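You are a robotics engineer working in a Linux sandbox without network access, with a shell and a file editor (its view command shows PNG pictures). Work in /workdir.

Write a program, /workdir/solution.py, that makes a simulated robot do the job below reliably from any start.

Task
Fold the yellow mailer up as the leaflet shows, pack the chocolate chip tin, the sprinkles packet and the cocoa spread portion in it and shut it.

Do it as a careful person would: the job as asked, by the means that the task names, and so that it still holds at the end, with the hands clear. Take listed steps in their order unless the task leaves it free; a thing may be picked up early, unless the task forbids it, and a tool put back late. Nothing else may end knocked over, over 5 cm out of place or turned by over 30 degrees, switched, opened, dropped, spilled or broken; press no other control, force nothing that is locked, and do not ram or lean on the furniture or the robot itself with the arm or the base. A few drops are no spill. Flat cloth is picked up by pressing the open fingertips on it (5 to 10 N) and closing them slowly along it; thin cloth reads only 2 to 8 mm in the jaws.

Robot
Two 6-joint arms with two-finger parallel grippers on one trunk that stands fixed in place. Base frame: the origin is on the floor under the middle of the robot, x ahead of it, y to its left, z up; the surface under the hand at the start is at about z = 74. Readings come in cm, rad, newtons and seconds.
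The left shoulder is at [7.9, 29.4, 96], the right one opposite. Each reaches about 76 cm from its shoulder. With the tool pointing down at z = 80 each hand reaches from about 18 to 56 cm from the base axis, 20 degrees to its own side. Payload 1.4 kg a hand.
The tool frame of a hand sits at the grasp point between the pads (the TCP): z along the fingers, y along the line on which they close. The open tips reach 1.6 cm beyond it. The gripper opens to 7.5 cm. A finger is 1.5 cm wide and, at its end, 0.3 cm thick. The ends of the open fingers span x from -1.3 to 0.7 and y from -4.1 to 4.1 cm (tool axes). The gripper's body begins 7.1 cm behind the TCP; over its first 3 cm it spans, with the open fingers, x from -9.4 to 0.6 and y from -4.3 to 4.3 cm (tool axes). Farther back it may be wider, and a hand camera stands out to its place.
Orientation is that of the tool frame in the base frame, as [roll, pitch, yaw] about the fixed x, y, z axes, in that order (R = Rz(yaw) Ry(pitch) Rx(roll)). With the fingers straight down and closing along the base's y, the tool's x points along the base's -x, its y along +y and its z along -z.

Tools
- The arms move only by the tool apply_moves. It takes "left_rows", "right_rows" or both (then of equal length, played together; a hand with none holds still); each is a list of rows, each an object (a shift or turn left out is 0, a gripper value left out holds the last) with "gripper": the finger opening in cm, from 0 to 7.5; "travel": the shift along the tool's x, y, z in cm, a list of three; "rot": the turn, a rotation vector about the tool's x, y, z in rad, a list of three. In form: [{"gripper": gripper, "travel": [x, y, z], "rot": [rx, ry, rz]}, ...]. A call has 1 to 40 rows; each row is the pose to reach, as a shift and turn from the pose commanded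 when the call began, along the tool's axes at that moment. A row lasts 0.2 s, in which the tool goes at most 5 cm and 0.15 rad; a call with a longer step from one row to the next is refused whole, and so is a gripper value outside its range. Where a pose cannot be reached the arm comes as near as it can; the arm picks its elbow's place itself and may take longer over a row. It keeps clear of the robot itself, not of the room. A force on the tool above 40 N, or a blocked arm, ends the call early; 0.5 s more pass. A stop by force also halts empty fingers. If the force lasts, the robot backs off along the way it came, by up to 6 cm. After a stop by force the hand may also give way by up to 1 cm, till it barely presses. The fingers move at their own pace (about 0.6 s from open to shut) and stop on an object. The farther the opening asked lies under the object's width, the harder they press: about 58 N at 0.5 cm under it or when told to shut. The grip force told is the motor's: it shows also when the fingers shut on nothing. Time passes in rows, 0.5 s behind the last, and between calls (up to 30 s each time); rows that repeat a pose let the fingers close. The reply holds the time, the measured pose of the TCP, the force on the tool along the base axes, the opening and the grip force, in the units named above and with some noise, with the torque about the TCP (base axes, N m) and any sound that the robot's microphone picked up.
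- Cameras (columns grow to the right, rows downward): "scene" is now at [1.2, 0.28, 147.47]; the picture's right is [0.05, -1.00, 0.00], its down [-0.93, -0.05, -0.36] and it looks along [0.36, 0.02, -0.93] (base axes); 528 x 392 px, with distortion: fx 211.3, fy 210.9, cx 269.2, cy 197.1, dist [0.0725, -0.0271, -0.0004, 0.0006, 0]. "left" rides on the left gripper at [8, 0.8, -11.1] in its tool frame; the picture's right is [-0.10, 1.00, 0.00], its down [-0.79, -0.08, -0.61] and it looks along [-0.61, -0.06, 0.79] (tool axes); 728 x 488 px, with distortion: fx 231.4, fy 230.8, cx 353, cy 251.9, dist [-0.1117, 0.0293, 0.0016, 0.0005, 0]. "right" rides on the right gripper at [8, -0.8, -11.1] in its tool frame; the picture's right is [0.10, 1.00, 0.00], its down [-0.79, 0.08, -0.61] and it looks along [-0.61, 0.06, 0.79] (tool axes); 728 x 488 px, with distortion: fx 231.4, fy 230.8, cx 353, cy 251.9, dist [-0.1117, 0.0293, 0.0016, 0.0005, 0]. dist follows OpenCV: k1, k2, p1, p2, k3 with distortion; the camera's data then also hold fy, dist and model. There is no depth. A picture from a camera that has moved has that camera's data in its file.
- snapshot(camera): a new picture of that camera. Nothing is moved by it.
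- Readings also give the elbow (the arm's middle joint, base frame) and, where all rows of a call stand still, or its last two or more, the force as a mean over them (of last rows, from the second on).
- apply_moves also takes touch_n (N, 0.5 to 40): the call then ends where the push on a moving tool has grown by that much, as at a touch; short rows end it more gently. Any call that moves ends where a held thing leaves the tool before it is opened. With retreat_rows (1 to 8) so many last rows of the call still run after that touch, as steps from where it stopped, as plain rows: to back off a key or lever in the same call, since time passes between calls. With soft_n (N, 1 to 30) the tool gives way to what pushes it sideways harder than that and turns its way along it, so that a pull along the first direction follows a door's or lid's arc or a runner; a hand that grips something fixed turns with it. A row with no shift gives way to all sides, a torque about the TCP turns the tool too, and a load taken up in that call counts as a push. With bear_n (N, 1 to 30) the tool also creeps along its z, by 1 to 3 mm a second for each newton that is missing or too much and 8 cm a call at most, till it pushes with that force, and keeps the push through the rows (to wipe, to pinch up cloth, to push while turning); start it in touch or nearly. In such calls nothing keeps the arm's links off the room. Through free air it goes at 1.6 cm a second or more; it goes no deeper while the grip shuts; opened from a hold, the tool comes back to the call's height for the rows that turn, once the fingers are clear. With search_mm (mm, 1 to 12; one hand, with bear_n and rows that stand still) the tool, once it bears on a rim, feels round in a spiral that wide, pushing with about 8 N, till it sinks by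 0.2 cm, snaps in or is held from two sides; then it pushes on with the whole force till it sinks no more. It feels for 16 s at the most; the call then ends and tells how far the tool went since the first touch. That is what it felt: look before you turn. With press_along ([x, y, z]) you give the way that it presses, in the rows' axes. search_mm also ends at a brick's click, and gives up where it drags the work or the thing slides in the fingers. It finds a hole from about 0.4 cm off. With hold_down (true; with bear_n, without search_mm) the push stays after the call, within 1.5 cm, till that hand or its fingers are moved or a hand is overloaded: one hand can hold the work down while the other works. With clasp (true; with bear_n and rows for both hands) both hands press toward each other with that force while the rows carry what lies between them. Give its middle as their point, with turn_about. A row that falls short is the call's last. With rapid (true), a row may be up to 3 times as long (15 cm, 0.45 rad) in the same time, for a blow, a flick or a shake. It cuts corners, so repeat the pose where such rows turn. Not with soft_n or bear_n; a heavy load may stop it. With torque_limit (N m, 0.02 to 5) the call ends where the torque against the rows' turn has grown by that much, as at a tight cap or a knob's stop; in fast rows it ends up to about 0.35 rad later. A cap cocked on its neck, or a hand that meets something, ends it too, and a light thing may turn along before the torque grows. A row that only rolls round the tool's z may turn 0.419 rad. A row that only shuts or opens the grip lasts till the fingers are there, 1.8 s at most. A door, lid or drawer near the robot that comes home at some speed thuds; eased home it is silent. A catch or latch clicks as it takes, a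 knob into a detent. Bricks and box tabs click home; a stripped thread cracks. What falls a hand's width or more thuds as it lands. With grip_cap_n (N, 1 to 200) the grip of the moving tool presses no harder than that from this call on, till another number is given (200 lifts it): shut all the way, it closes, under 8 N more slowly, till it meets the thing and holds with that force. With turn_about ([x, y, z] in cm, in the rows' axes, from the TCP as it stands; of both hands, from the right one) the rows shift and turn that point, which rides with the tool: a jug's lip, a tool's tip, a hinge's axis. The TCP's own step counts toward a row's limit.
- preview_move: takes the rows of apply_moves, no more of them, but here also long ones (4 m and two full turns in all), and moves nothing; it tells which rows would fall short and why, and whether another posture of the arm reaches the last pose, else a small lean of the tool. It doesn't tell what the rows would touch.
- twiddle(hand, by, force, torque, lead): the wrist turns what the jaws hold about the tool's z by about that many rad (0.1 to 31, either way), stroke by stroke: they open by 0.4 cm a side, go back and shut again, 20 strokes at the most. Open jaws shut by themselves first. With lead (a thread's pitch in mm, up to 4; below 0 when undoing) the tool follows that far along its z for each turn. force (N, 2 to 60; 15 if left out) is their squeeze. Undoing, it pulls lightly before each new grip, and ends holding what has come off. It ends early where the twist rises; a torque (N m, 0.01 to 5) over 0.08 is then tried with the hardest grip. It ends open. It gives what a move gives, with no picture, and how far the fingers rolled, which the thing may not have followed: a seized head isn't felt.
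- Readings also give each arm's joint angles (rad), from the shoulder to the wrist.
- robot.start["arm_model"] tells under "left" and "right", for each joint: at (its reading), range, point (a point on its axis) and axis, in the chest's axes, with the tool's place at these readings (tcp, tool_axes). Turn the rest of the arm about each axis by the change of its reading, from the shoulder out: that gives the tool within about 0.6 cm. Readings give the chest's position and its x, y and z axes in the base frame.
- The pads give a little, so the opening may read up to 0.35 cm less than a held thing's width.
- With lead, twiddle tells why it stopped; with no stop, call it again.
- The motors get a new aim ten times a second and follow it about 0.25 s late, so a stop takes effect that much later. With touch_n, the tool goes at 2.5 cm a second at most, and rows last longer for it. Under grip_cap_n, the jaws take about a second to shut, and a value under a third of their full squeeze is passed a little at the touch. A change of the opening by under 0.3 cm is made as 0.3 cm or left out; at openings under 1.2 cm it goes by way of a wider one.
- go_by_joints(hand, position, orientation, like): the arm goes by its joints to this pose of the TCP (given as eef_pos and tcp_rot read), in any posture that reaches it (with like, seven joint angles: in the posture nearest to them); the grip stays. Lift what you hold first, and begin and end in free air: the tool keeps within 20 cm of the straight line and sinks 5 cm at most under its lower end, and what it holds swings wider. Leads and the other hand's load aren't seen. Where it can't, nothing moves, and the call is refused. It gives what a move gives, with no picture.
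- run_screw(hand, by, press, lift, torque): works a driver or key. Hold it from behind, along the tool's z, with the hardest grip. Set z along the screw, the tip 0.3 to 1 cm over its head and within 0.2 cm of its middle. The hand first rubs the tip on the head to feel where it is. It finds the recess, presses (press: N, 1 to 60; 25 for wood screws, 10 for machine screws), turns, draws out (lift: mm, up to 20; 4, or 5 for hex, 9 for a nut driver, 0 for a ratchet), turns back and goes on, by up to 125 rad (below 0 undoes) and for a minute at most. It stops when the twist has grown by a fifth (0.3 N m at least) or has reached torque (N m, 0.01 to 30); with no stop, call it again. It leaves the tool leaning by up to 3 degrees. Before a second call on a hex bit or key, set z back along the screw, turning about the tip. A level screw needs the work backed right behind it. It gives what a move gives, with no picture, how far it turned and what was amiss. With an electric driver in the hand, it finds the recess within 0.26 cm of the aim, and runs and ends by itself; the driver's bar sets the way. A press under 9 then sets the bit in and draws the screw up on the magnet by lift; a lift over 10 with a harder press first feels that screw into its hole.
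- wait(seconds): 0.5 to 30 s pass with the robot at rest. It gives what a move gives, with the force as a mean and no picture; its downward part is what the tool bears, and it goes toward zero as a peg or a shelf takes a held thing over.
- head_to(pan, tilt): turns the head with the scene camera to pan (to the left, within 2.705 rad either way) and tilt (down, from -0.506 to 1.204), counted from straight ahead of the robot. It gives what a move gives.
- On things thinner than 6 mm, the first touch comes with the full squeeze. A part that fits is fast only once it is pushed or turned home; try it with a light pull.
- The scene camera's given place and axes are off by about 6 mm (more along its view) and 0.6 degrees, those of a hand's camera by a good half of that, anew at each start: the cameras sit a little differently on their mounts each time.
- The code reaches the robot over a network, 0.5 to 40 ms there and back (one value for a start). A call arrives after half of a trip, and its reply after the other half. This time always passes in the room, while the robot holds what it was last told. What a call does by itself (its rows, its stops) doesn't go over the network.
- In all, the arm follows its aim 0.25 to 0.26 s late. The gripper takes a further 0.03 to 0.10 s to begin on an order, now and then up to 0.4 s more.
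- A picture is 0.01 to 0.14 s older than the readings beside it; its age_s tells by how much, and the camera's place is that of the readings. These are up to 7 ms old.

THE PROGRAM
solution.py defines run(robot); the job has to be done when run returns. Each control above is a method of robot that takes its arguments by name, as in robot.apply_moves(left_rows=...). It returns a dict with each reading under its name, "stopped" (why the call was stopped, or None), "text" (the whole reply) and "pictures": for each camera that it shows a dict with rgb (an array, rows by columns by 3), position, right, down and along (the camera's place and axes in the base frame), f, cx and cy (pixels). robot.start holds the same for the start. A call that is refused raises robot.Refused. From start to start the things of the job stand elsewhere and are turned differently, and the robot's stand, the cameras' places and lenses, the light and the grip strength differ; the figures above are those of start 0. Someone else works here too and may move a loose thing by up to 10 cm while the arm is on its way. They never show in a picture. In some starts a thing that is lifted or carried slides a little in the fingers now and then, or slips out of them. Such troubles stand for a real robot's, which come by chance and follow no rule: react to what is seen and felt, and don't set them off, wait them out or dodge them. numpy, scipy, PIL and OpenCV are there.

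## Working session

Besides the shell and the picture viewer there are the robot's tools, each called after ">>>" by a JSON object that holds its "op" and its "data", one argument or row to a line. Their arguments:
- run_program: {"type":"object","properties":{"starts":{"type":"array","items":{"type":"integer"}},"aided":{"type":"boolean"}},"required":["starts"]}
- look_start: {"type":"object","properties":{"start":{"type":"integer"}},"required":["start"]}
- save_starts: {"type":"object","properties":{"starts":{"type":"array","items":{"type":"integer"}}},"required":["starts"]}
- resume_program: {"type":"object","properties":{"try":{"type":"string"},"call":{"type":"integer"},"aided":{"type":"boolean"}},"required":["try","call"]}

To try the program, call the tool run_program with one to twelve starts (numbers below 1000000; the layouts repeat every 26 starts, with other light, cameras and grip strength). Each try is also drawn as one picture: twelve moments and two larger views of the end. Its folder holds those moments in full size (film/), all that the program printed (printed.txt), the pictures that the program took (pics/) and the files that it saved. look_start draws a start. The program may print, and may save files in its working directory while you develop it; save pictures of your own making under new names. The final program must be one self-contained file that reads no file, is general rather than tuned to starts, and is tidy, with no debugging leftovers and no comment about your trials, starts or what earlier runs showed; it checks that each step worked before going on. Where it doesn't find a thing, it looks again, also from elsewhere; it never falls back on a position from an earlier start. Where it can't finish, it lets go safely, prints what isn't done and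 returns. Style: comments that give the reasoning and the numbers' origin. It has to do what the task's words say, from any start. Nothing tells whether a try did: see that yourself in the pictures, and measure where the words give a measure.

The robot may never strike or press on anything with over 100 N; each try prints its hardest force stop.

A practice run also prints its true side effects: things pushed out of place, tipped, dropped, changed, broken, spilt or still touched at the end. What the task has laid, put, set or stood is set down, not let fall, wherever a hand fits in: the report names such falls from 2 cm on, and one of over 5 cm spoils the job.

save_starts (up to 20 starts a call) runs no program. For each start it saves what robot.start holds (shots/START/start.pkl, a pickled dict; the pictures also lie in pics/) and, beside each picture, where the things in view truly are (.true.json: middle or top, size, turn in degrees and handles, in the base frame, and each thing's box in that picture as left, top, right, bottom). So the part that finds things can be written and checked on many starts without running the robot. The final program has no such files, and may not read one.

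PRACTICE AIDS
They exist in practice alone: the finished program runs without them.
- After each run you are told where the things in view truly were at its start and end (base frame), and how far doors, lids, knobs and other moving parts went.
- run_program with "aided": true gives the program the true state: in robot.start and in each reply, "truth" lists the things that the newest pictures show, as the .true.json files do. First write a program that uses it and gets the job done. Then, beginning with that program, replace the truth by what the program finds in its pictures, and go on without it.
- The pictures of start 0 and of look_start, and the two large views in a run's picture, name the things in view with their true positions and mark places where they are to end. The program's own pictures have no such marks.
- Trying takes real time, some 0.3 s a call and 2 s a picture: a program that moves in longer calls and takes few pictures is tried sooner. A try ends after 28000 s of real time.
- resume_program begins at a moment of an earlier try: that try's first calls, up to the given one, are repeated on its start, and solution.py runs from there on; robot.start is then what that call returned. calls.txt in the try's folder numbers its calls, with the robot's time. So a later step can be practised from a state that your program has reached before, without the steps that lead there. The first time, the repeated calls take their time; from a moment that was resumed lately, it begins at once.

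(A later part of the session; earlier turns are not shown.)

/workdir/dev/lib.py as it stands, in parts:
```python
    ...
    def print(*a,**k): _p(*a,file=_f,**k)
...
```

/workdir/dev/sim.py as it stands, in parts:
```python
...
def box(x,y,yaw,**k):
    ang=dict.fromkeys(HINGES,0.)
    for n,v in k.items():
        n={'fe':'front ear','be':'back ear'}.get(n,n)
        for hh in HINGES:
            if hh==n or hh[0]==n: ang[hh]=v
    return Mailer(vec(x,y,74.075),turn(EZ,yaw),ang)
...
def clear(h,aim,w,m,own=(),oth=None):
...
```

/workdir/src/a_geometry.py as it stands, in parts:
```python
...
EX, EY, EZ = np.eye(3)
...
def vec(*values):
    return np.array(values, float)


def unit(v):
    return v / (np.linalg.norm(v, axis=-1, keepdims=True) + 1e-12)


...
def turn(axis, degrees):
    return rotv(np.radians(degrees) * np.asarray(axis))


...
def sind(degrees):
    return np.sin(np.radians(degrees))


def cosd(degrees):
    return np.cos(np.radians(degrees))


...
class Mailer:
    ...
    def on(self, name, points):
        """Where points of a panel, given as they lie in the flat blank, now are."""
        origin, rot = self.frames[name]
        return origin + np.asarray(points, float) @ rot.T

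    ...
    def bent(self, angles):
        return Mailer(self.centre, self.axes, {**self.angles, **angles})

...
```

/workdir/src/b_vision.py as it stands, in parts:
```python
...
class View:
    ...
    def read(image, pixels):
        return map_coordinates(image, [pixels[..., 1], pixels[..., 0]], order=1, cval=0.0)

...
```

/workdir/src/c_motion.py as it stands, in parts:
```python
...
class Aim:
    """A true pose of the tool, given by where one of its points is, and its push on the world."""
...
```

```bash
cd /workdir && cat src/c_motion.py && cat dev/harness.py && cat dev/build.sh && cat dev/x20.py
```

```text
# ---------------------------------------------------------------- moving
TIP = vec(0.1, 0, 1.6)      # the end of the shut fingers, in tool axes
OPEN, SHUT = 7.5, 0.0
SIDE = {'left': 1, 'right': -1}
OTHER = {'left': 'right', 'right': 'left'}


def hand_balls(opening):
    """The hand as balls (x, y, z, radius) in tool axes, measured in the cameras' pictures."""
    finger = [(0.1, 0.15, 1.2, 0.5), (-0.3, 0.25, 0.3, 0.8), (-0.6, 0.4, -0.9, 1.1),
              (-0.7, 0.6, -2.5, 1.2), (-2.7, 0.6, -2.5, 1.1), (-0.7, 1, -4.5, 1.3),
              (-3.2, 1, -4.5, 1.3), (-5.6, 1, -4.7, 1.3)]
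    half = max(2.7, opening / 2 + 0.9)
    return np.array([(x, side * (opening / 2 + y), z, r) for x, y, z, r in finger for side in (1, -1)]
                    + [(x, y, -7.5, 1.8) for x in (-0.9, -4.4, -7.8) for y in (-half, 0, half)]
                    + [(-4.4, 0, z, 3) for z in (-11, -14, -17)]
                    + [(2, 0, -12.3, 0.8), (5, 0, -12.3, 0.8), (9, 0, -12.3, 2.1)])


def tool_axes(camera, tilt=0.0, toward=0.0):
    """Fingers leaning `tilt` off straight down, pointing to the heading `toward`, with the camera
    as near as may be to the heading `camera`."""
    z = sind(tilt) * heading(toward) - cosd(tilt) * EZ
    x = unit(heading(camera) - z * (heading(camera) @ z))
    return np.array([x, np.cross(z, x), z]).T


class Aim:
    """A true pose of the tool, given by where one of its points is, and its push on the world."""

    def __init__(self, place, axes, point=TIP, force=(0, 0, 0)):
        self.p, self.axes, self.force = place - axes @ point, axes, np.array(force, float)

    @property
    def tip(self):
        return self.p + self.axes @ TIP

    def shifted(self, by, force=(0, 0, 0)):
        return Aim(self.tip + by, self.axes, force=force)

    def pushing(self, force):
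        return self.shifted(0, force)

    def toward(self, other, t):
        return Aim(self.tip + t * (other.tip - self.tip),
                   self.axes @ rotv(t * logr(self.axes.T @ other.axes)),
                   force=self.force + t * (other.force - self.force))


def stand_by_aim(hand):
    """Up and aside, out of the head camera's view of the work."""
    return Aim(vec(33, 38 * SIDE[hand], 95), tool_axes(180))


class Arms:
    """Moves the hands to true poses. The joints are springs with friction, so each command lies
    beyond its aim by the friction's lag and by the stretch that gives the wanted push."""
    STIFFNESS = vec(80, 80, 80, 10, 10, 10)     # N m per rad, from pressing on the table
    LAG = np.radians([0.3, 0.85, 0.6, 0.5, 0.5, 0.42])      # of a joint behind its last motion

    def __init__(self, robot, tracker):
        self.robot, self.tracker, self.reply = robot, tracker, robot.start
        self.command, self.aim, self.way, self.bias, self.goal = {}, {}, {}, {}, {}
        self.clicks = 0
        for hand in HANDS:
            self.way[hand] = np.zeros(6)
            self.start_afresh(hand)

    def joints(self, hand):
        return np.array(self.reply[hand + '_joint angles'])[Kinematics.JOINTS]

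    def opening(self, hand):
        return self.reply[hand + '_width']

    def actual(self, hand):
        force = self.aim[hand].force if hand in self.aim else np.zeros(3)
        p, rot, _ = self.tracker.tool(hand, self.joints(hand), force)
        return Aim(p, rot, np.zeros(3))

    def start_afresh(self, hand):
        """After a call that ended early, the command is about where the arm is."""
        self.goal[hand], self.bias[hand] = self.joints(hand), np.zeros(6)
        self.command[hand] = self.tracker.kin[hand].pose(self.goal[hand] + self.LAG * self.way[hand])
        self.aim[hand] = self.actual(hand)

    def room(self, hand, aims):
        """The least room to the joints' limits over these aims, in rad."""
        return min(self.tracker.joints_for(hand, aim.p, aim.axes)[1] for aim in aims)

    def balls(self, hand, q, opening):
        """The hand, the wrist's two motors and the forearm as balls in the base frame."""
        kin, balls = self.tracker.kin[hand], hand_balls(opening)
        p, rot, _ = self.tracker.tool(hand, q)
        _, _, points, axes = kin.chain(q)
        wrist = p + rot @ kin.wrist_in_tool
        back = axes[4] * np.sign((points[3] - wrist) @ axes[4])
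        arm = [wrist + 3 * back, wrist + 6.5 * back] + [
            points[3] + t * (points[2] - points[3]) for t in np.arange(0, 0.8, 0.15)]
        return np.r_[p + balls[:, :3] @ rot.T, arm], np.r_[balls[:, 3], [3.3] * len(arm)]

    def clearance(self, hand, q, opening, mailer, other=None):
        """The gap to the mailer, the other arm, the things on the table (none is over 2.5 cm high)
        and the plate that the arms stand on (it reaches to x = 16.3 and z = 86)."""
        points, radii = self.balls(hand, q, opening)
        other = OTHER[hand], self.goal[OTHER[hand]] if other is None else other
        theirs, their_radii = self.balls(*other, self.opening(other[0]))
        gaps = (mailer.distance(points), points[:, 2] - TABLE - 1,
                np.hypot(np.maximum(points[:, 0] - 16.3, 0), np.maximum(points[:, 2] - 86, 0)),
                (np.linalg.norm(points[:, None] - theirs, axis=-1) - their_radii).min(1))
        return (np.min(gaps, 0) - radii).min()

    def command_for(self, hand, aim):
        kin = self.tracker.kin[hand]
        q, room = self.tracker.joints_for(hand, aim.p, aim.axes, aim.force)
        if room < -0.02:
            raise Failed(f'the {hand} hand cannot reach {aim.tip.round()}')
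        self.way[hand] = np.clip(self.way[hand] + (q - self.goal[hand]) / np.radians(0.3), -1, 1)
        self.goal[hand] = q
        _, rot, jac = kin.jacobian(q)
        torque = (jac[:3].T @ aim.force + jac[3:].T @ np.cross(rot @ TIP, aim.force)) / 100
        q = q + torque / self.STIFFNESS + self.LAG * self.way[hand] + self.bias[hand]
        return kin.pose(np.clip(q, kin.limits[:, 0] + 0.01, kin.limits[:, 1] - 0.01))

    def move(self, paths, step=1.5, rest=2, grip=None, **options):
        """Play paths ({hand: aim or list of aims}, lists of one length) at `step` cm a row.
        `grip` gives a hand's opening: one for the whole path, or one for each aim."""
        paths = {hand: path if isinstance(path, list) else [path] for hand, path in paths.items()}
        rows, counts = {hand: [] for hand in paths}, []
        for aims in zip(*paths.values()):
            count = max(max(np.linalg.norm(aim.tip - self.aim[hand].tip) / step,
                            np.linalg.norm(logr(self.aim[hand].axes.T @ aim.axes)) / 0.11,
                            np.linalg.norm(aim.force - self.aim[hand].force) / 4, 1)
                        for hand, aim in zip(paths, aims))
            count = math.ceil(count - 1e-6)
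            counts.append(count)
            for hand, aim in zip(paths, aims):
                rows[hand] += [self.command_for(hand, self.aim[hand].toward(aim, (i + 1) / count))
                               for i in range(count)]
                self.aim[hand] = aim
        for hand in rows:
            rows[hand] += rows[hand][-1:] * rest
        jaws = {hand: np.interp(np.arange(len(rows[hand])) + 1, np.cumsum(counts),
                                np.broadcast_to(opening, len(counts)))
                for hand, opening in (grip or {}).items()}
        self.play(rows, jaws, options)

    def play(self, rows, jaws, options):
        """Send commanded poses, split so that no row and no call is too long."""
        fine, source, last = {hand: [] for hand in rows}, [], dict(self.command)
        for index, poses in enumerate(zip(*rows.values())):
            steps = {hand: (p - last[hand][0], logr(last[hand][1].T @ rot))
                     for hand, (p, rot) in zip(rows, poses)}
            count = max(int(max(np.linalg.norm(d) / 4.8, np.linalg.norm(w) / 0.145)) + 1
                        for d, w in steps.values())
            source += [index] * count
            for hand, (d, w) in steps.items():
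                p, rot = last[hand]
                fine[hand] += [(p + d * t, rot @ rotv(w * t)) for t in np.arange(1, count + 1) / count]
                last[hand] = fine[hand][-1]
        total, done = len(next(iter(fine.values()))), 0
        while done < total:
            # A call's turn is a rotation vector, which must stay short of half a turn.
            count = min(40, total - done)
            while any(np.linalg.norm(logr(self.command[hand][1].T @ rot)) > 2.5
                      for hand in fine for _, rot in fine[hand][done:done + count]):
                count -= 1
            call = {}
            for hand in fine:
                p0, rot0 = self.command[hand]
                call[hand + '_rows'] = [
                    {'travel': ((p - p0) @ rot0).tolist(), 'rot': logr(rot0.T @ rot).tolist(),
                     **({'gripper': float(jaws[hand][index])} if hand in jaws else {})}
                    for (p, rot), index in zip(fine[hand][done:done + count], source[done:])]
                self.command[hand] = fine[hand][done + count - 1]
            self.reply, done = self.robot.apply_moves(**call, **options), done + count
            text = self.reply['text']
            self.clicks += text.count('click')
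            if self.reply['stopped'] or 'out of reach' in text or 'would meet' in text:
                for hand in fine:
                    self.start_afresh(hand)
                raise Failed(self.reply['stopped'] or 'an arm fell short of its path')

    def settle(self, hand, within=0.15):
        """Nudge the joints until the fingertips are this near their aim (in free air)."""
        aim = self.aim[hand]
        for _ in range(4):
            if np.linalg.norm(self.actual(hand).tip - aim.tip) < within:
                break
            self.goal[hand] = self.tracker.joints_for(hand, aim.p, aim.axes, aim.force)[0]
            error = self.goal[hand] - self.joints(hand)
            off = abs(error) > np.radians([0.08, 0.08, 0.08, 0.25, 0.25, 0.5])
            onward = off & (error * self.way[hand] > 0.9 * abs(error))
            self.bias[hand] = np.clip(self.bias[hand] + 0.7 * error * onward, -0.02, 0.02)
            self.way[hand] = np.where(off, np.sign(error), self.way[hand])
            self.move({hand: aim}, rest=1)

    def follow(self, hand, aims):
        """Step along aims against a springy load. A leaning hand yields a centimetre to 1.4 N, so
        what the fingertips lag behind is added to the push, up to 4 N."""
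        extra = np.zeros(3)
        for aim in aims:
            self.move({hand: aim.pushing(aim.force + extra)}, step=0.8, rest=1)
            extra += aim.tip - self.actual(hand).tip
            extra *= 4 / max(4, np.linalg.norm(extra))

    def route(self, hand, aim, opening, mailer):
        """Joint angles on the way to an aim: straight if that is clear, else over or around."""
        def joints(pose):
            q, room = self.tracker.joints_for(hand, pose.p, pose.axes)
            return q if room > -0.02 else None

        start, end = self.goal[hand], joints(aim)
        if end is None:
            raise Failed(f'the {hand} hand cannot reach {aim.tip.round()}')
        here, aside = self.aim[hand], stand_by_aim(hand)
        middle = Aim(*self.tracker.tool(hand, (start + end) / 2)[:2], np.zeros(3))
        detours = [[]]
        for by in (5, 10, 15):
            for way in (EZ, vec(0, 0.8 * SIDE[hand], 0.6), vec(-0.7, 0, 0.7)):
                out, back = here.shifted(by * way), aim.shifted(by * way)
                detours += [[middle.shifted(by * way)], [out, back], [out, aside, back]]
        enough = min([2.5] + [self.clearance(hand, q, opening, mailer) - 0.3 for q in (start, end)])
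        best = (-np.inf, None)
        for detour in detours:
            knots = [start] + [q for q in map(joints, detour) if q is not None] + [end]
            path = [a + (b - a) * t for a, b in zip(knots, knots[1:]) for t in np.linspace(
                0, 1, math.ceil((abs(b - a) / vec(6, 8, 8, 10, 9, 9)).max() * 88) + 2)[1:]]
            gap = min(self.clearance(hand, q, opening, mailer) for q in path)
            if gap > best[0]:
                best = (gap, path)
            if gap >= enough:
                break
        return best[1]

    def swing(self, targets, grip=None):
        """Go to far aims along lines of the joints, which no joint limit can block."""
        mailer, grip = self.tracker.mailer(), grip or {}
        paths = {hand: self.route(hand, aim, max(self.opening(hand), grip.get(hand, 0)), mailer)
                 for hand, aim in targets.items()}
        count = max(map(len, paths.values()))
        for hand, path in paths.items():
            self.bias[hand] *= 0.5
            paths[hand] = ([Aim(*self.tracker.tool(hand, q)[:2], np.zeros(3)) for q in path[:-1]]
                           + [targets[hand]] * (count - len(path) + 1))
        self.move(paths, step=4.5, grip=grip)

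    def set_grip(self, hand, opening, **options):
        self.move({hand: self.aim[hand]}, rest=3, grip={hand: opening}, **options)

    def view(self, camera):
        picture = self.robot.snapshot(camera=camera)['pictures'][camera]
        if camera == 'scene':
            view = View(camera, picture)
        else:
            view = View(camera, picture, (self.joints(camera), self.aim[camera].force))
            self.tracker.new_posture(camera, self.joints(camera))
        self.tracker.place(view)
        return view


# ---- dev harness
import pickle,base64,builtins,traceback,time
np.set_printoptions(precision=2,suppress=True,linewidth=200)
_f=open('out.txt','w',buffering=1)
def print(*a,**k): builtins.print(*a,file=_f,**k)
SH={'right front ear':('front ear',1),'left front ear':('front ear',-1),'right back ear':('back ear',1),'left back ear':('back ear',-1),'front wall':'front','back wall':'back','right outer wall':('outer',1),'left outer wall':('outer',-1),'right wall top':('rim',1),'left wall top':('rim',-1),'right inner wall':('inner',1),'left inner wall':('inner',-1),'lid':'lid','tuck flap':'flap','right lid wing':('wing',1),'left lid wing':('wing',-1)}
def sn(k): return k if isinstance(k,str) else {'front ear':'fe','back ear':'be','outer':'o','rim':'t','inner':'i','wing':'w'}[k[0]]+'-+'[k[1]>0]
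WATCH=True
class Spy:
    def __init__(s,robot): s._r=robot; s.start=robot.start; s.n=0; s.log=[]; s.Refused=robot.Refused; s.ang={}; s.fresh=set(); s.pose=None; s.items={}; s.note(robot.start); s.job=None; s.last=robot.start
    def note(s,r):
        if r.get('truth'): s.fresh=set()
        for t in r.get('truth') or []:
            if t['name']=='yellow mailer': s.pose=(t['centre'],t['yaw'],t['tilt'])
            elif t['name'][14:] in SH and 'now' in t: s.ang[SH[t['name'][14:]]]=t['now']; s.fresh.add(SH[t['name'][14:]])
            elif 'centre' in t: s.items[t['name']]=t
    def __getattr__(s,name):
        def call(**k):
            old=s.pose; r=getattr(s._r,name)(**k); s.n+=1; s.note(r)
            if WATCH and old and (np.hypot(*(np.array(old[0])-s.pose[0])[:2])>.45 or abs(old[1]-s.pose[1])>2):
                fr=[f.name for f in traceback.extract_stack()[:-1] if f.name not in('g','play','run','trial','<module>')][-3:]; print('   moved',s.n,fr,s.pose)
            extra=[l for l in r.get('text','').split('\n') if l and not l.startswith(('t:','left_','right_','left j','right j','chest','head'))]
            if name in('apply_moves','go_by_joints') and (extra or r['stopped']): print('   !',s.n,r['stopped'],extra)
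            if name=='apply_moves' and s.job:
                A=s.job.arms; A.reply=r; B=[body(s.job.tracker.kin[h],h,A.actual(h).p,A.actual(h).axes,A.opening(h)) for h in HANDS]; g=gap(*B)
                if g[0]<1.5: print('   hands close',s.n,float(g[0]),*g[1:])
            if name=='snapshot' and s.job:
                T=s.job.tracker; c=k['camera']; A=s.job.arms
                s.log.append(dict(n=s.n,camera=c,joints=None if c=='scene' else (A.joints(c),A.aim[c].force),x=T.x.copy(),cov=T.cov.copy(),ang=dict(s.ang),fresh=set(s.fresh),pose=s.pose,items=dict(s.items),hands={h:(A.actual(h).p,A.actual(h).axes,A.opening(h)) for h in HANDS}))
            if 't' in r: s.last=r
            return r
        return call
    def say(s,*a):
        print(f"#{s.n} t{s.last['t']:.0f}",*a,'|',s.pose,' '.join(f"{sn(k)}={v:.0f}"+('' if k in s.fresh else '?') for k,v in s.ang.items() if abs(v)>1.5))
def keep(job,label):
    r=job.robot; st=dict(n=r.n,tracker={k:v for k,v in job.tracker.__dict__.items() if k!='kin'},kin={h:job.tracker.kin[h].__dict__ for h in HANDS},
        arms={k:v for k,v in job.arms.__dict__.items() if k not in('robot','tracker','reply','aim','move')},aim={h:a.__dict__ for h,a in job.arms.aim.items()},
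        job={k:v for k,v in job.__dict__.items() if k not in('robot','tracker','arms') and not callable(v)},spy=(r.ang,r.pose,r.items))
    pickle.dump(st,open(f'state_{r.n}.pkl','wb')); r.say('KEEP',label)
def begin(robot):
    r=Spy(robot)
    if not RESUME: job=Job(r); r.job=job; return job
    st=pickle.loads(base64.b64decode(RESUME)); r.n=st['n']; r.ang,r.pose,r.items=st['spy']; r.note(robot.start)
    def mk(c,d): o=c.__new__(c); o.__dict__.update(d); return o
    T=mk(Tracker,st['tracker']); T.kin={h:mk(Kinematics,d) for h,d in st['kin'].items()}
    A=mk(Arms,st['arms']); A.robot,A.tracker,A.reply=r,T,robot.start; A.aim={h:mk(Aim,d) for h,d in st['aim'].items()}
    job=mk(Job,st['job']); job.robot,job.tracker,job.arms=r,T,A; r.job=job; return job
def use_truth(job,pose=False):
    r=job.robot
    for k in r.fresh: job.tracker.expect_angle(k,r.ang[k],.5)
    if pose: job.tracker.expect_pose(r.pose[0],r.pose[1],.5,1)
def est(job,*a):
    m=job.tracker.mailer(); job.robot.say(*a,'est',m.centre[:2],round(wrap(m.yaw),1),' '.join(f"{sn(k)}={v:.0f}" for k,v in m.angles.items() if abs(v)>2.5))
def tipat(job,h):
    m=job.tracker.mailer(); a=job.arms.actual(h)
    return f"{h[0]} uvz {(a.tip-m.centre)@m.axes} err {a.tip-job.arms.aim[h].tip} F {np.round(job.arms.reply[h+'_wrist_force']).astype(int)} w {job.arms.opening(h)}"
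def trace(job,*names):
    for n in names:
        def mk(f,n):
            def g(*a,**k):
                x=f(*a,**k); est(job,n,*[y for y in a if isinstance(y,(str,int))]); return x
            return g
        setattr(job,n,mk(getattr(job,n),n))
def run(robot):
    job=begin(robot)
    try: trial(job)
    except Exception: print('\n'.join(l for l in traceback.format_exc().split('\n')[-14:] if '~~' not in l and '^^' not in l))
    job.robot.say('end'); pickle.dump(job.robot.log,open('log.pkl','wb'))
def chatty(job,hand,*names):
    A,r=job.arms,job.robot; mv=A.move
    def move(*a,**k):
        mv(*a,**k); print(' ',r.n,tipat(job,hand),' '.join(f"{sn(n)}={r.ang.get(n,0):.0f}"+('' if n in r.fresh else '?') for n in names),r.pose)
    A.move=move
def filmy(job,hand,cams,*names):
    A,r=job.arms,job.robot; mv=A.move
    def move(*a,**k):
        mv(*a,**k)
        for c in cams: A.view(c)
        print(' ',r.n,tipat(job,hand),' '.join(f"{sn(n)}={r.ang.get(n,0):.0f}"+('' if n in r.fresh else '?') for n in names),r.pose)
    A.move=move
#!/bin/sh
# dev/build.sh dev/xN.py [RUNPREFIX CALL]
cd /workdir; cat src/*.py dev/body.py dev/harness.py $1 > solution.py
if [ -n "$2" ]; then echo "RESUME='$(base64 -w0 runs/$2*/state_$3.pkl)'" >> solution.py; else echo "RESUME=None" >> solution.py; fi
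python3 -c "import ast;ast.parse(open('solution.py').read())"
def trial(job):
    A,T,r=job.arms,job.tracker,job.robot
    trace(job,'fold_wing','fold_flap','inspect')
    def wait(**k):
        x=r.__getattr__('wait')(**k); A.view('scene'); r.say('held'); return x
    r.wait=wait
    job.hold_wall('left',5,46)
    job.crease_flap(); job.look('right'); est(job); keep(job,'creased')
    filmy(job,'right',['right'],'lid','flap'); job.fold_flap(); del A.move; job.look('right'); est(job)
    job.stand_by('right'); job.leave_wall('left',-5); job.stand_by('left')
    m=job.mailer; A.move({'left':Aim(m.at(-28,-3,18),tool_axes(m.yaw+180,45,m.yaw))},step=3,grip={'left':OPEN}); A.move({'left':Aim(m.at(-22,-3,15),tool_axes(m.yaw+180,45,m.yaw))})
    T.loosen(.3,1); job.look('scene','left','right'); est(job); keep(job,'flap')
    if r.ang['flap']<70: return
    filmy(job,'right',['left'],'lid','flap',('wing',1),('wing',-1))
    job.shut_lid(); del A.move; r.wait(seconds=5); job.stand_by('right'); job.look('scene','left'); est(job); keep(job,'shut')
```

```bash
cd /workdir && cat src/a_geometry.py
```

```text
import cmath
import math

import cv2
import numpy as np
from scipy.ndimage import map_coordinates
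from scipy.spatial.transform import Rotation

# Units are cm, N and degrees; joint angles and rotation vectors are in rad.
TABLE = 74.0
HANDS = ('left', 'right')
EX, EY, EZ = np.eye(3)


class Failed(Exception):
    """A step could not be made to work."""


def vec(*values):
    return np.array(values, float)


def unit(v):
    return v / (np.linalg.norm(v, axis=-1, keepdims=True) + 1e-12)


def rotv(w):
    angle = np.sqrt(w[0] * w[0] + w[1] * w[1] + w[2] * w[2])
    if angle < 1e-12:
        return np.eye(3)
    x, y, z = np.asarray(w) / angle
    k = np.array([[0, -z, y], [z, 0, -x], [-y, x, 0]])
    return np.eye(3) + np.sin(angle) * k + (1 - np.cos(angle)) * k @ k


def logr(rot):
    return Rotation.from_matrix(rot).as_rotvec()


def turn(axis, degrees):
    return rotv(np.radians(degrees) * np.asarray(axis))


def wrap(degrees):
    return (degrees + 180.0) % 360.0 - 180.0


def sind(degrees):
    return np.sin(np.radians(degrees))


def cosd(degrees):
    return np.cos(np.radians(degrees))


def heading(degrees):
    return vec(cosd(degrees), sind(degrees), 0)


def bearing(v):
    return np.degrees(np.arctan2(v[1], v[0]))


class Kinematics:
    """One arm, as robot.start['arm_model'] gives it."""
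    JOINTS = [0, 1, 3, 4, 5, 6]     # the third of the seven readings never moves

    def __init__(self, start, hand):
        model = start['arm_model'][hand]
        origin, axes = np.array(start['chest position']), np.array(start['chest axes'])
        self.zero = np.array(model['at'])[self.JOINTS]
        self.limits = np.array(model['range'])[self.JOINTS]
        self.points = np.array(model['point'])[self.JOINTS] @ axes + origin
        self.axes = unit(np.array(model['axis'])[self.JOINTS] @ axes)
        self.tcp = np.array(model['tcp']) @ axes + origin
        self.tool = Rotation.from_matrix((np.array(model['tool_axes']) @ axes).T).as_matrix()
        # For the closed-form solution: joints 2 to 4 swing in one upright plane, in which points are
        # complex numbers, and the last two axes cross in the wrist.
        up = self.axes[0] * np.sign(self.axes[0][2])
        self.plane = np.array([unit(np.cross(self.axes[1], up)), self.axes[1], up])
        wrist = self.points[5] + self.axes[5] * ((self.points[4] - self.points[5]) @ self.axes[5])
        self.wrist_in_tool = (wrist - self.tcp) @ self.tool
        self.knots = [complex(*(self.plane @ (p - self.points[0]))[::2])
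                      for p in (*self.points[1:4], wrist)]
        self.hand = self.plane @ self.tool
        self.fifth = self.plane @ self.axes[4]

    def chain(self, q):
        """TCP, tool axes, and each joint's point and axis."""
        rot, shift, points, axes = np.eye(3), np.zeros(3), [], []
        for point, axis, angle in zip(self.points, self.axes, q - self.zero):
            points.append(rot @ point + shift)
            axes.append(rot @ axis)
            step = rotv(axis * angle)
            shift = shift + rot @ (point - step @ point)
            rot = rot @ step
        return rot @ self.tcp + shift, rot @ self.tool, np.array(points), np.array(axes)

    def pose(self, q):
        return self.chain(q)[:2]

    def jacobian(self, q):
        p, rot, points, axes = self.chain(q)
        return p, rot, np.vstack([np.cross(axes, p - points).T, axes.T])

    def solve(self, p, rot):
        """Joint angles for a pose, and the room left to the nearest limit (below 0: out of reach)."""
        x, y, z = self.plane @ (p + rot @ self.wrist_in_tool - self.points[0])
        swing = math.atan2(y, x)
        hand = rotv((0, 0, -swing)) @ self.plane @ rot
        pitch = complex(*hand[::2, 2]) / complex(*self.hand[::2, 2])
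        pitch /= abs(pitch) + 1e-12
        shoulder, elbow, cuff, wrist = self.knots
        upper, fore = elbow - shoulder, cuff - elbow
        span = complex(math.hypot(x, y), z) + (cuff - wrist) * pitch - shoulder
        cos = (abs(span) ** 2 - abs(upper) ** 2 - abs(fore) ** 2) / (2 * abs(upper) * abs(fore))
        bend = cmath.rect(1, -math.acos(min(1, max(-1, cos)))) / (fore / upper) * abs(fore / upper)
        lift = cmath.phase(span / (upper + fore * bend))
        fifth = complex(*self.fifth[::2]) * pitch
        across, before = hand[0] * fifth.real + hand[2] * fifth.imag, self.fifth @ self.hand
        q = self.zero + (
            swing * np.sign(self.axes[0][2]), -lift, -cmath.phase(bend),
            lift + cmath.phase(bend) - cmath.phase(pitch),
            (math.asin(min(1, max(-1, hand[1, 2]))) - math.asin(self.hand[1, 2]))
            * np.sign(np.cross(self.fifth, self.hand[:, 2])[1]),
            (math.atan2(before[1], before[0]) - math.atan2(across[1], across[0]))
            * np.sign(self.axes[5] @ self.tool[:, 2]))
        middle = self.limits.mean(1)
        q = (q - middle + np.pi) % (2 * np.pi) - np.pi + middle
        return q, min((q - self.limits[:, 0]).min(), (self.limits[:, 1] - q).min(), 3 * (0.95 - cos))


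# ---------------------------------------------------------------- the mailer
# The blank, measured in rectified hand-camera pictures. Its frame lies in the middle of the floor
# panel: u runs along the length, v toward the lid. Paired panels are keyed by (name, sign of u).
CARD = 0.15
HALF_LENGTH, HALF_DEPTH, HEIGHT = 9.57, 5.6, 6.0


def lay_out_blank():
    """For each panel: its parent, a point of its crease, the way it sticks out, its outline."""
    def both(half):
        return half + [(-u, v) for u, v in half[::-1]]

    panels = {
        'floor': (None, (0, 0), (0, 1), both([(9.57, -5.6), (9.57, 5.6)])),
        'front': ('floor', (0, -5.6), (0, -1), both([(9.35, -11.5), (9.35, -5.6)])),
        'back': ('floor', (0, 5.6), (0, 1), both([(9.35, 5.6), (9.35, 11.6)])),
        'lid': ('back', (0, 11.6), (0, 1), both([(8.75, 11.6), (8.75, 22.57)])),
        'flap': ('lid', (0, 22.57), (0, 1),
                 both([(8.17, 22.57), (8.17, 26.2), (7.6, 27.5), (6.3, 28.08)])),
    }
    ear = [(9.35, 5.8), (13.9, 5.8), (14.3, 6.2), (14.3, 9.83), (11.93, 11.23), (9.35, 11.42)]
    wing = [(8.75, 11.75), (10, 12.05), (11, 12.67), (12, 13.67), (13, 15), (13.77, 16.4),
            (13.77, 20.27), (8.75, 22)]
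    for s in (1, -1):
        for name, parent, outline in (
                ('front ear', 'front', [(u, -v) for u, v in ear]),
                ('back ear', 'back', ear),
                ('wing', 'lid', wing),
                ('outer', 'floor', [(9.57, -5.63), (15.6, -5.63), (15.6, 5.63), (9.57, 5.63)]),
                ('rim', ('outer', s), [(15.6, -5.33), (16.05, -5.33), (16.05, 5.33), (15.6, 5.33)]),
                ('inner', ('rim', s),
                 [(16.05, -5.33), (21.8, -5.08), (21.8, 5.08), (16.05, 5.33)])):
            panels[name, s] = (parent, (s * outline[0][0], 0), (s, 0),
                               [(s * u, v) for u, v in outline])
    return panels


class Panel:
    def __init__(self, parent, crease, out, outline):
        self.parent = parent
        self.crease, self.out = vec(*crease, 0), vec(*out, 0)
        self.axis = np.cross(self.out, EZ)      # a positive angle folds the panel up
        corners = np.c_[np.array(outline, float), np.zeros(len(outline))]
        if np.cross(corners[1] - corners[0], corners[2] - corners[1])[2] < 0:
            corners = corners[::-1]
        self.corners = corners
        self.sides = np.roll(corners, -1, 0) - corners
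        self.normals = unit(np.cross(self.sides, EZ))
        self.offsets = (self.normals * corners).sum(1)


PANELS = {name: Panel(*spec) for name, spec in lay_out_blank().items()}
HINGES = list(PANELS)[1:]


def lineage(name):
    """The hinges that move a panel."""
    return [] if name == 'floor' else lineage(PANELS[name].parent) + [name]


class Mailer:
    """The blank at a place, with its creases at given angles."""

    def __init__(self, centre, axes, angles):
        self.centre, self.axes, self.angles = centre, axes, angles
        self.yaw = bearing(axes[:, 0])
        self.frames = {'floor': (centre, axes)}
        for name in HINGES:
            panel = PANELS[name]
            origin, rot = self.frames[panel.parent]
            folded = rot @ turn(panel.axis, angles[name])
            self.frames[name] = (origin + (rot - folded) @ panel.crease, folded)

    def at(self, u, v, z=0.0):
        return self.centre + self.axes @ vec(u, v, z)

    def on(self, name, points):
        """Where points of a panel, given as they lie in the flat blank, now are."""
        origin, rot = self.frames[name]
        return origin + np.asarray(points, float) @ rot.T

    def outline(self, name):
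        return self.on(name, PANELS[name].corners)

    def bent(self, angles):
        return Mailer(self.centre, self.axes, {**self.angles, **angles})

    def moved(self, centre, yaw):
        return Mailer(vec(centre[0], centre[1], self.centre[2]), turn(EZ, yaw), self.angles)

    def distance(self, points):
        """From each point to the nearest panel."""
        nearest = np.full(len(points), np.inf)
        for name, panel in PANELS.items():
            origin, rot = self.frames[name]
            local = (points - origin) @ rot
            beside = np.maximum((local @ panel.normals.T - panel.offsets).max(1), 0)
            nearest = np.minimum(nearest, np.hypot(beside, local[:, 2]))
        return nearest

    def trace(self, eye, targets):
        """The first panel (-1: none) on the ray to each target, and its depth (the target's is 1)."""
        first, depth = np.full(len(targets), -1), np.full(len(targets), np.inf)
        for i, (name, panel) in enumerate(PANELS.items()):
            origin, rot = self.frames[name]
            start, rays = (eye - origin) @ rot, (targets - eye) @ rot
            t = -start[2] / np.where(abs(rays[:, 2]) < 1e-9, 1e-9, rays[:, 2])
            inside = ((start + t[:, None] * rays) @ panel.normals.T <= panel.offsets).all(1)
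            hit = inside & (t > 0) & (t < depth)
            first[hit], depth[hit] = i, t[hit]
        return first, depth
```

```bash
cd /workdir && cat runs/063_start6/out.txt | tail -22 | cut -c1-220; cat runs/063_start6/printed.txt | tail -30 | cut -c1-250; cat dev/side.py dev/sim.py dev/o.sh dev/oo.sh; ls v | head -40
```

```text
#326 t647 KEEP flap | ([42.2, 2.8, 74.1], -93.0, 0) fe+=90? fe-=90? i+=87? t+=93 front=90 o+=90? o-=90 t-=84 i-=95 be-=90 be+=90? back=89 w-=90 w+=94 flap=81
  328 r uvz [ 0.75  4.77 20.93] err [ 0.04  0.24 -0.06] F [-6 -5 -2] w 3.6 lid=0 flap=81 w+=94 w-=90 ([42.2, 2.8, 74.1], -93.0, 0)
  330 r uvz [ 0.94  4.57 18.75] err [-0.17  0.07 -0.24] F [4 2 1] w 3.6 lid=0 flap=81 w+=94 w-=90 ([42.2, 2.8, 74.1], -93.0, 0)
  332 r uvz [ 1.25  4.73 18.72] err [-0.03 -0.25 -0.27] F [-1 -1 -1] w 3.6 lid=0 flap=81 w+=94 w-=90 ([42.2, 2.8, 74.1], -93.0, 0)
  334 r uvz [ 0.78  4.72 19.12] err [-0.01  0.22  0.13] F [-1 -2 -1] w 3.6 lid=0 flap=81 w+=94 w-=90 ([42.2, 2.8, 74.1], -93.0, 0)
  336 r uvz [ 1.04  4.9  19.1 ] err [ 0.15 -0.05  0.11] F [4 5 1] w 3.6 lid=0 flap=81 w+=94 w-=90 ([42.2, 2.8, 74.1], -93.0, 0)
  338 r uvz [ 0.86  4.65 19.13] err [-0.08  0.15  0.14] F [2 3 1] w 3.6 lid=0 flap=81 w+=94 w-=90 ([42.2, 2.8, 74.1], -93.0, 0)
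  340 r uvz [ 0.9   3.66 16.34] err [-0.11  0.11  0.13] F [2 3 4] w 2.54 lid=4 flap=116 w+=94 w-=90 ([42.2, 2.8, 74.1], -93.0, 0)
  342 r uvz [ 0.87  0.49 15.73] err [0.72 0.09 2.1 ] F [ 0  2 10] w 2.54 lid=20 flap=93 w+=94 w-=90 ([42.2, 2.8, 74.1], -93.0, 0)
   moved 343 ['shut_lid', 'move', 'move'] ([45.7, 2.2, 74.1], -91.0, 0)
  344 r uvz [ 1.14 -2.59 10.29] err [-0.16 -0.13 -0.85] F [2 2 1] w 2.54 lid=54 flap=82 w+=94 w-=90 ([45.7, 2.2, 74.1], -91.0, 0)
  346 r uvz [ 1.19 -3.35  8.84] err [-0.18 -0.18 -0.8 ] F [2 1 0] w 2.54 lid=49 flap=91 w+=94 w-=90 ([45.7, 2.2, 74.1], -91.0, 0)
  348 r uvz [ 1.2  -4.01  6.71] err [-0.31 -0.19 -1.01] F [0 0 0] w 2.54 lid=28 flap=81 w+=94 w-=90 ([45.7, 2.2, 74.1], -91.0, 0)
  350 r uvz [ 1.21 -5.9   6.58] err [-0.67 -0.17 -0.84] F [-2 -2  0] w 5.02 lid=28 flap=81 w+=94 w-=90 ([45.7, 2.2, 74.1], -91.0, 0)
  352 r uvz [ 1.25 -6.24  4.66] err [-0.51 -0.22 -0.72] F [-1  1  1] w 5.02 lid=28 flap=81 w+=94 w-=90? ([45.7, 2.2, 74.1], -91.0, 0)
  354 r uvz [ 1.57 -6.88  3.34] err [-1.17 -0.5  -2.04] F [0 0 0] w 5.02 lid=28 flap=81 w+=94 w-=90? ([45.7, 2.2, 74.1], -91.0, 0)
  356 r uvz [ 0.84 -5.96 11.28] err [-0.2   0.17 -0.09] F [ 1  2 -1] w 5.02 lid=28 flap=81 w+=94 w-=90 ([45.7, 2.2, 74.1], -91.0, 0)
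#358 t681 held | ([45.7, 2.2, 74.1], -91.0, 0) fe+=90 fe-=90? i+=87 t+=93 front=90 o+=90 o-=90? t-=84 i-=95 be-=90? be+=90? back=90? w-=90 lid=28 w+=94 flap=81
   moved 359 ['stand_by', 'swing', 'move'] ([46.5, 1.8, 74.1], -86.0, 0)
#361 t686 est [42.22  2.57] -93.3 front=89 back=90 lid=86 flap=90 fe+=90 be+=90 w+=95 o+=90 t+=90 i+=90 fe-=90 be-=90 w-=91 o-=90 t-=90 i-=90 | ([46.5, 1.8, 74.1], -86.0, 0) fe+=90? fe-=90? i+=87? t+=93 front=90 o+=90? o
#361 t686 KEEP shut | ([46.5, 1.8, 74.1], -86.0, 0) fe+=90? fe-=90? i+=87? t+=93 front=90 o+=90? o-=90 t-=84 i-=95 be-=90 be+=90? back=91 w-=90 lid=27 w+=94 flap=81
#361 t686 end | ([46.5, 1.8, 74.1], -86.0, 0) fe+=90? fe-=90? i+=87? t+=93 front=90 o+=90? o-=90 t-=84 i-=95 be-=90 be+=90? back=91 w-=90 lid=27 w+=94 flap=81
import glob,sys
from PIL import Image
run=sorted(glob.glob('runs/*'))[-1]
al=sorted(glob.glob(run+'/pics/*left.png')); fs=[al[int(i)] for i in sys.argv[1:]]
print([f[-12:] for f in fs])
W=Image.new('RGB',(1320,330*((len(fs)+3)//4)))
for i,f in enumerate(fs): W.paste(Image.open(f).rotate(180).crop((250,170,450,370)).resize((330,330),Image.LANCZOS),((i%4)*330,(i//4)*330))
W.save('v/a.png')
# offline Job with no robot, for checking reach and clearance
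import pickle,glob,json
for f in sorted(glob.glob('src/*.py')): exec(open(f).read())
np.set_printoptions(precision=2,suppress=True,linewidth=200)
class R0:
    start=pickle.load(open('shots/14/start.pkl','rb'))
job=Job(R0); A,T=job.arms,job.tracker
for h in HANDS: a=stand_by_aim(h); A.goal[h]=T.joints_for(h,a.p,a.axes)[0]; A.aim[h]=a
def box(x,y,yaw,**k):
    ang=dict.fromkeys(HINGES,0.)
    for n,v in k.items():
        n={'fe':'front ear','be':'back ear'}.get(n,n)
        for hh in HINGES:
            if hh==n or hh[0]==n: ang[hh]=v
    return Mailer(vec(x,y,74.075),turn(EZ,yaw),ang)
def gaps(h,aim,w,m,skip=()):
    q,room=T.joints_for(h,aim.p,aim.axes); P,r=A.balls(h,q,w); out={}
    for name,panel in PANELS.items():
        if name in skip: continue
        o,R=m.frames[name]; l=(P-o)@R; d=np.hypot(np.maximum((l@panel.normals.T-panel.offsets).max(1),0),l[:,2])-r
        if d.min()<1.2: out[name if isinstance(name,str) else name[0]+'-+'[name[1]>0]]=(round(float(d.min()),1),int(d.argmin()))
    t=(P[:,2]-r-74).min(); pl=(np.hypot(np.maximum(P[:,0]-16.3,0),np.maximum(P[:,2]-86,0))-r).min()
    return f"room {room:.2f} table {t:.1f}"+(f" plate {pl:.1f}" if pl<3 else '')+f" {out}"
def between(al,wl,ar,wr):
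    (P,r),(Q,s)=[A.balls(h,T.joints_for(h,a.p,a.axes)[0],w) for h,a,w in(('left',al,wl),('right',ar,wr))]
    d=np.linalg.norm(P[:,None]-Q,axis=-1)-r[:,None]-s; return round(d.min(),1),np.unravel_index(d.argmin(),d.shape)
def standoff(m,name,pt,R,w,sign=-1):
    """aim with tip at pt of the panel, moved off along the normal till the fingers just touch"""
    o,F=m.frames[name]; P=PANELS[name]; B=hand_balls(w)[:16]; n=F[:,2]*sign
    aim=Aim(m.on(name,pt),R); l=(aim.p+B[:,:3]@R.T-o)@F
    be=np.maximum((l@P.normals.T-P.offsets).max(1),0); ok=be<B[:,3]
    off=(np.sqrt(np.maximum(B[:,3]**2-be**2,0))-sign*l[:,2])[ok].max()
    return aim.shifted(off*n),off
def clear(h,aim,w,m,own=(),oth=None):
    q,room=T.joints_for(h,aim.p,aim.axes); P,r=A.balls(h,q,w); best=(9,'')
    for name,panel in PANELS.items():
        o,R=m.frames[name]; l=(P-o)@R; d=np.hypot(np.maximum((l@panel.normals.T-panel.offsets).max(1),0),l[:,2])-r
        if name in own: d=d[16:]
        if d.min()<best[0]: best=(round(float(d.min()),1),name)
    t=(P[:,2]-r-74)[2:].min()
    if t<best[0]: best=(round(t,1),'table')
    if oth is not None:
        d=(np.linalg.norm(P[:,None]-oth[0],axis=-1)-r[:,None]-oth[1]).min()-1
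        if d<best[0]: best=(round(d,1),'arm')
    return room,best
#!/bin/sh
cd /workdir; for d in $(ls -d runs/* | tail -${1:-1}); do echo "== $d"; cat $d/out.txt; done
sh /workdir/dev/o.sh $1 | sed -E 's/(fe|be|o|t|i)[-+]=[0-9]+\??\ ?//g'
a.png
all.png
b.png
cams017.pkl
```

View /workdir/runs/063_start6/film.png

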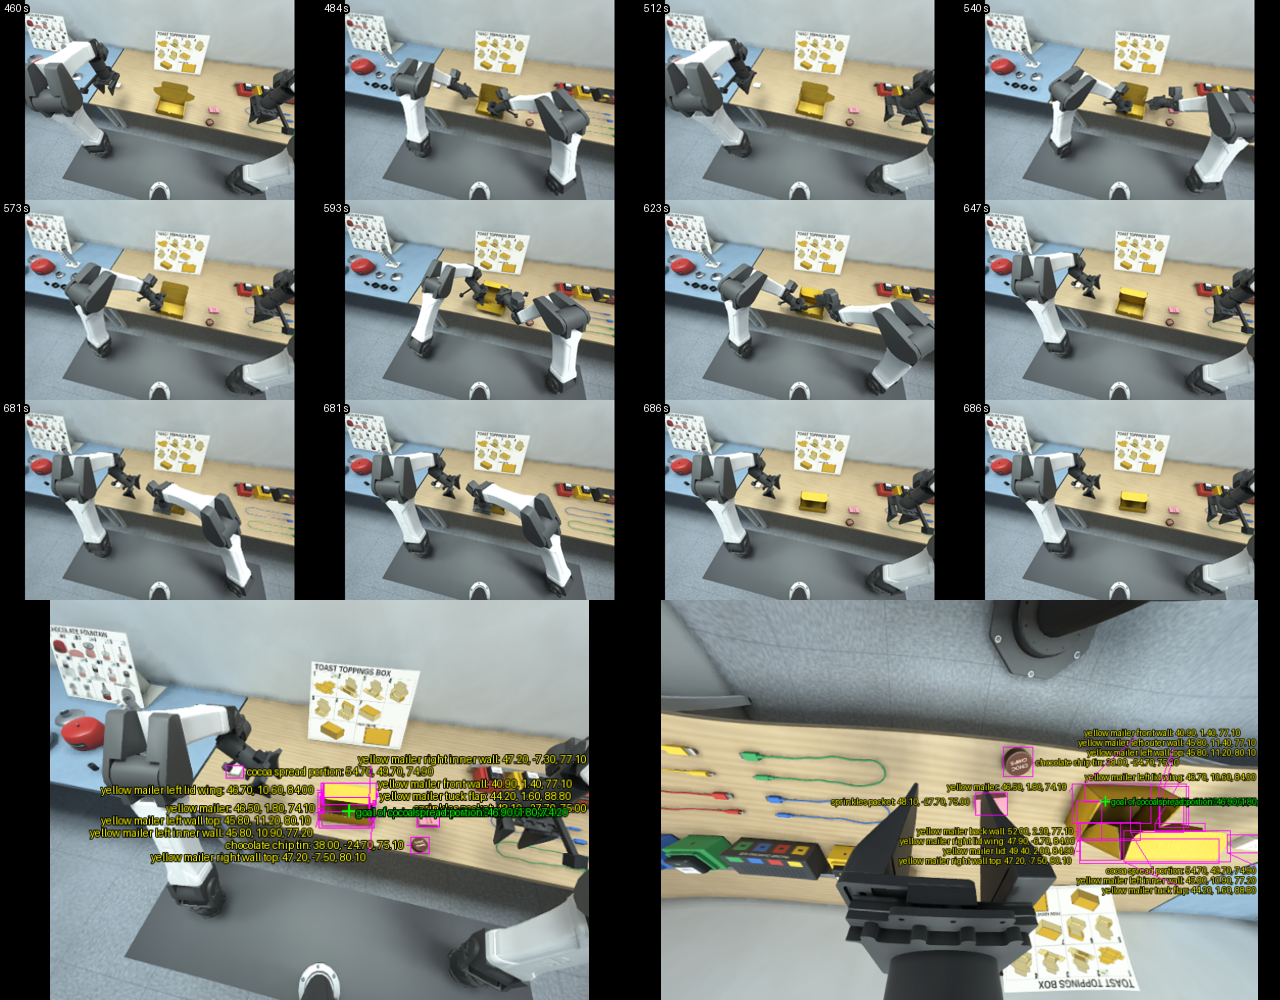

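```bash
cd /workdir
cat > /tmp/t1.py <<'E'
exec(open('dev/sim.py').read())
for x,y in((42,3),(42,-2),(45,0),(46.5,2)):
  m=box(x,y,-91,front=90,back=90,fe=90,be=90,outer=90,rim=90,inner=90,wing=90,flap=81)
  for slant in(30,40,50):
    out=[]
    for lid,f,gap in[(0,60,.8),(0,100,.8),(0,140,0),(30,140,0),(72,140,0),(72,104,0)]:
        b=m.bent({'lid':lid,'flap':f}); r=2.8
        d=min(2.5,r*(0.2*sind(f)-cosd(f))) if lid==0 else 2.5
        near=b.on('flap',vec(1,22.57+r,-.075)); far=b.on('lid',vec(1,22.57-d,-.075-gap))
        yv=unit(near-far); al=m.axes[:,0]; down=np.cross(al,yv)
        R=np.array([al,yv,down]).T@turn(EY,-slant)
        aim=Aim((near+far)/2,R); w=np.linalg.norm(near-far)
        room,best=clear('right',aim,w,b,('lid','flap'))
        out.append(f"{room:.2f}/{best[0]}")
    print(x,y,slant,R[:,2].round(2),out)
E
python3 /tmp/t1.py
```

```text
42 3 30 [ 0.54  0.49 -0.68] ['-0.35/5.3', '-0.15/4.8', '-0.19/4.1', '1.16/4.2', '0.57/0.9', '0.79/0.4']
42 3 40 [ 0.48  0.63 -0.6 ] ['0.29/5.1', '0.43/4.3', '0.42/2.9', '1.16/2.9', '0.37/0.8', '0.67/0.4']
42 3 50 [ 0.41  0.76 -0.51] ['0.63/4.2', '0.70/3.1', '0.70/1.6', '0.99/1.6', '0.19/0.7', '0.59/0.3']
42 -2 30 [ 0.54  0.49 -0.68] ['0.08/5.9', '0.20/4.8', '0.19/4.2', '1.11/4.2', '0.43/0.9', '0.62/0.4']
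42 -2 40 [ 0.48  0.63 -0.6 ] ['0.34/5.1', '0.42/4.3', '0.41/2.9', '1.04/2.9', '0.24/0.8', '0.52/0.4']
42 -2 50 [ 0.41  0.76 -0.51] ['0.56/4.2', '0.63/3.1', '0.63/1.6', '0.91/1.6', '0.08/0.7', '0.46/0.3']
45 0 30 [ 0.54  0.49 -0.68] ['-0.68/4.5', '-0.48/4.7', '-0.53/3.5', '1.11/4.2', '0.52/0.9', '0.77/0.4']
45 0 40 [ 0.48  0.63 -0.6 ] ['-0.10/5.1', '0.09/4.3', '0.03/2.9', '1.08/2.9', '0.35/0.8', '0.67/0.4']
45 0 50 [ 0.41  0.76 -0.51] ['0.45/4.2', '0.53/3.1', '0.52/1.6', '0.92/1.6', '0.21/0.7', '0.61/0.3']
46.5 2 30 [ 0.54  0.49 -0.68] ['-1.17/3.7', '-0.97/3.9', '-1.03/2.4', '1.09/4.2', '0.59/0.9', '0.89/0.4']
46.5 2 40 [ 0.48  0.63 -0.6 ] ['-0.55/4.1', '-0.36/3.9', '-0.42/2.6', '1.10/2.9', '0.42/0.8', '0.78/0.4']
46.5 2 50 [ 0.41  0.76 -0.51] ['0.07/4.2', '0.25/3.1', '0.19/1.6', '0.94/1.6', '0.29/0.7', '0.71/0.3']
```

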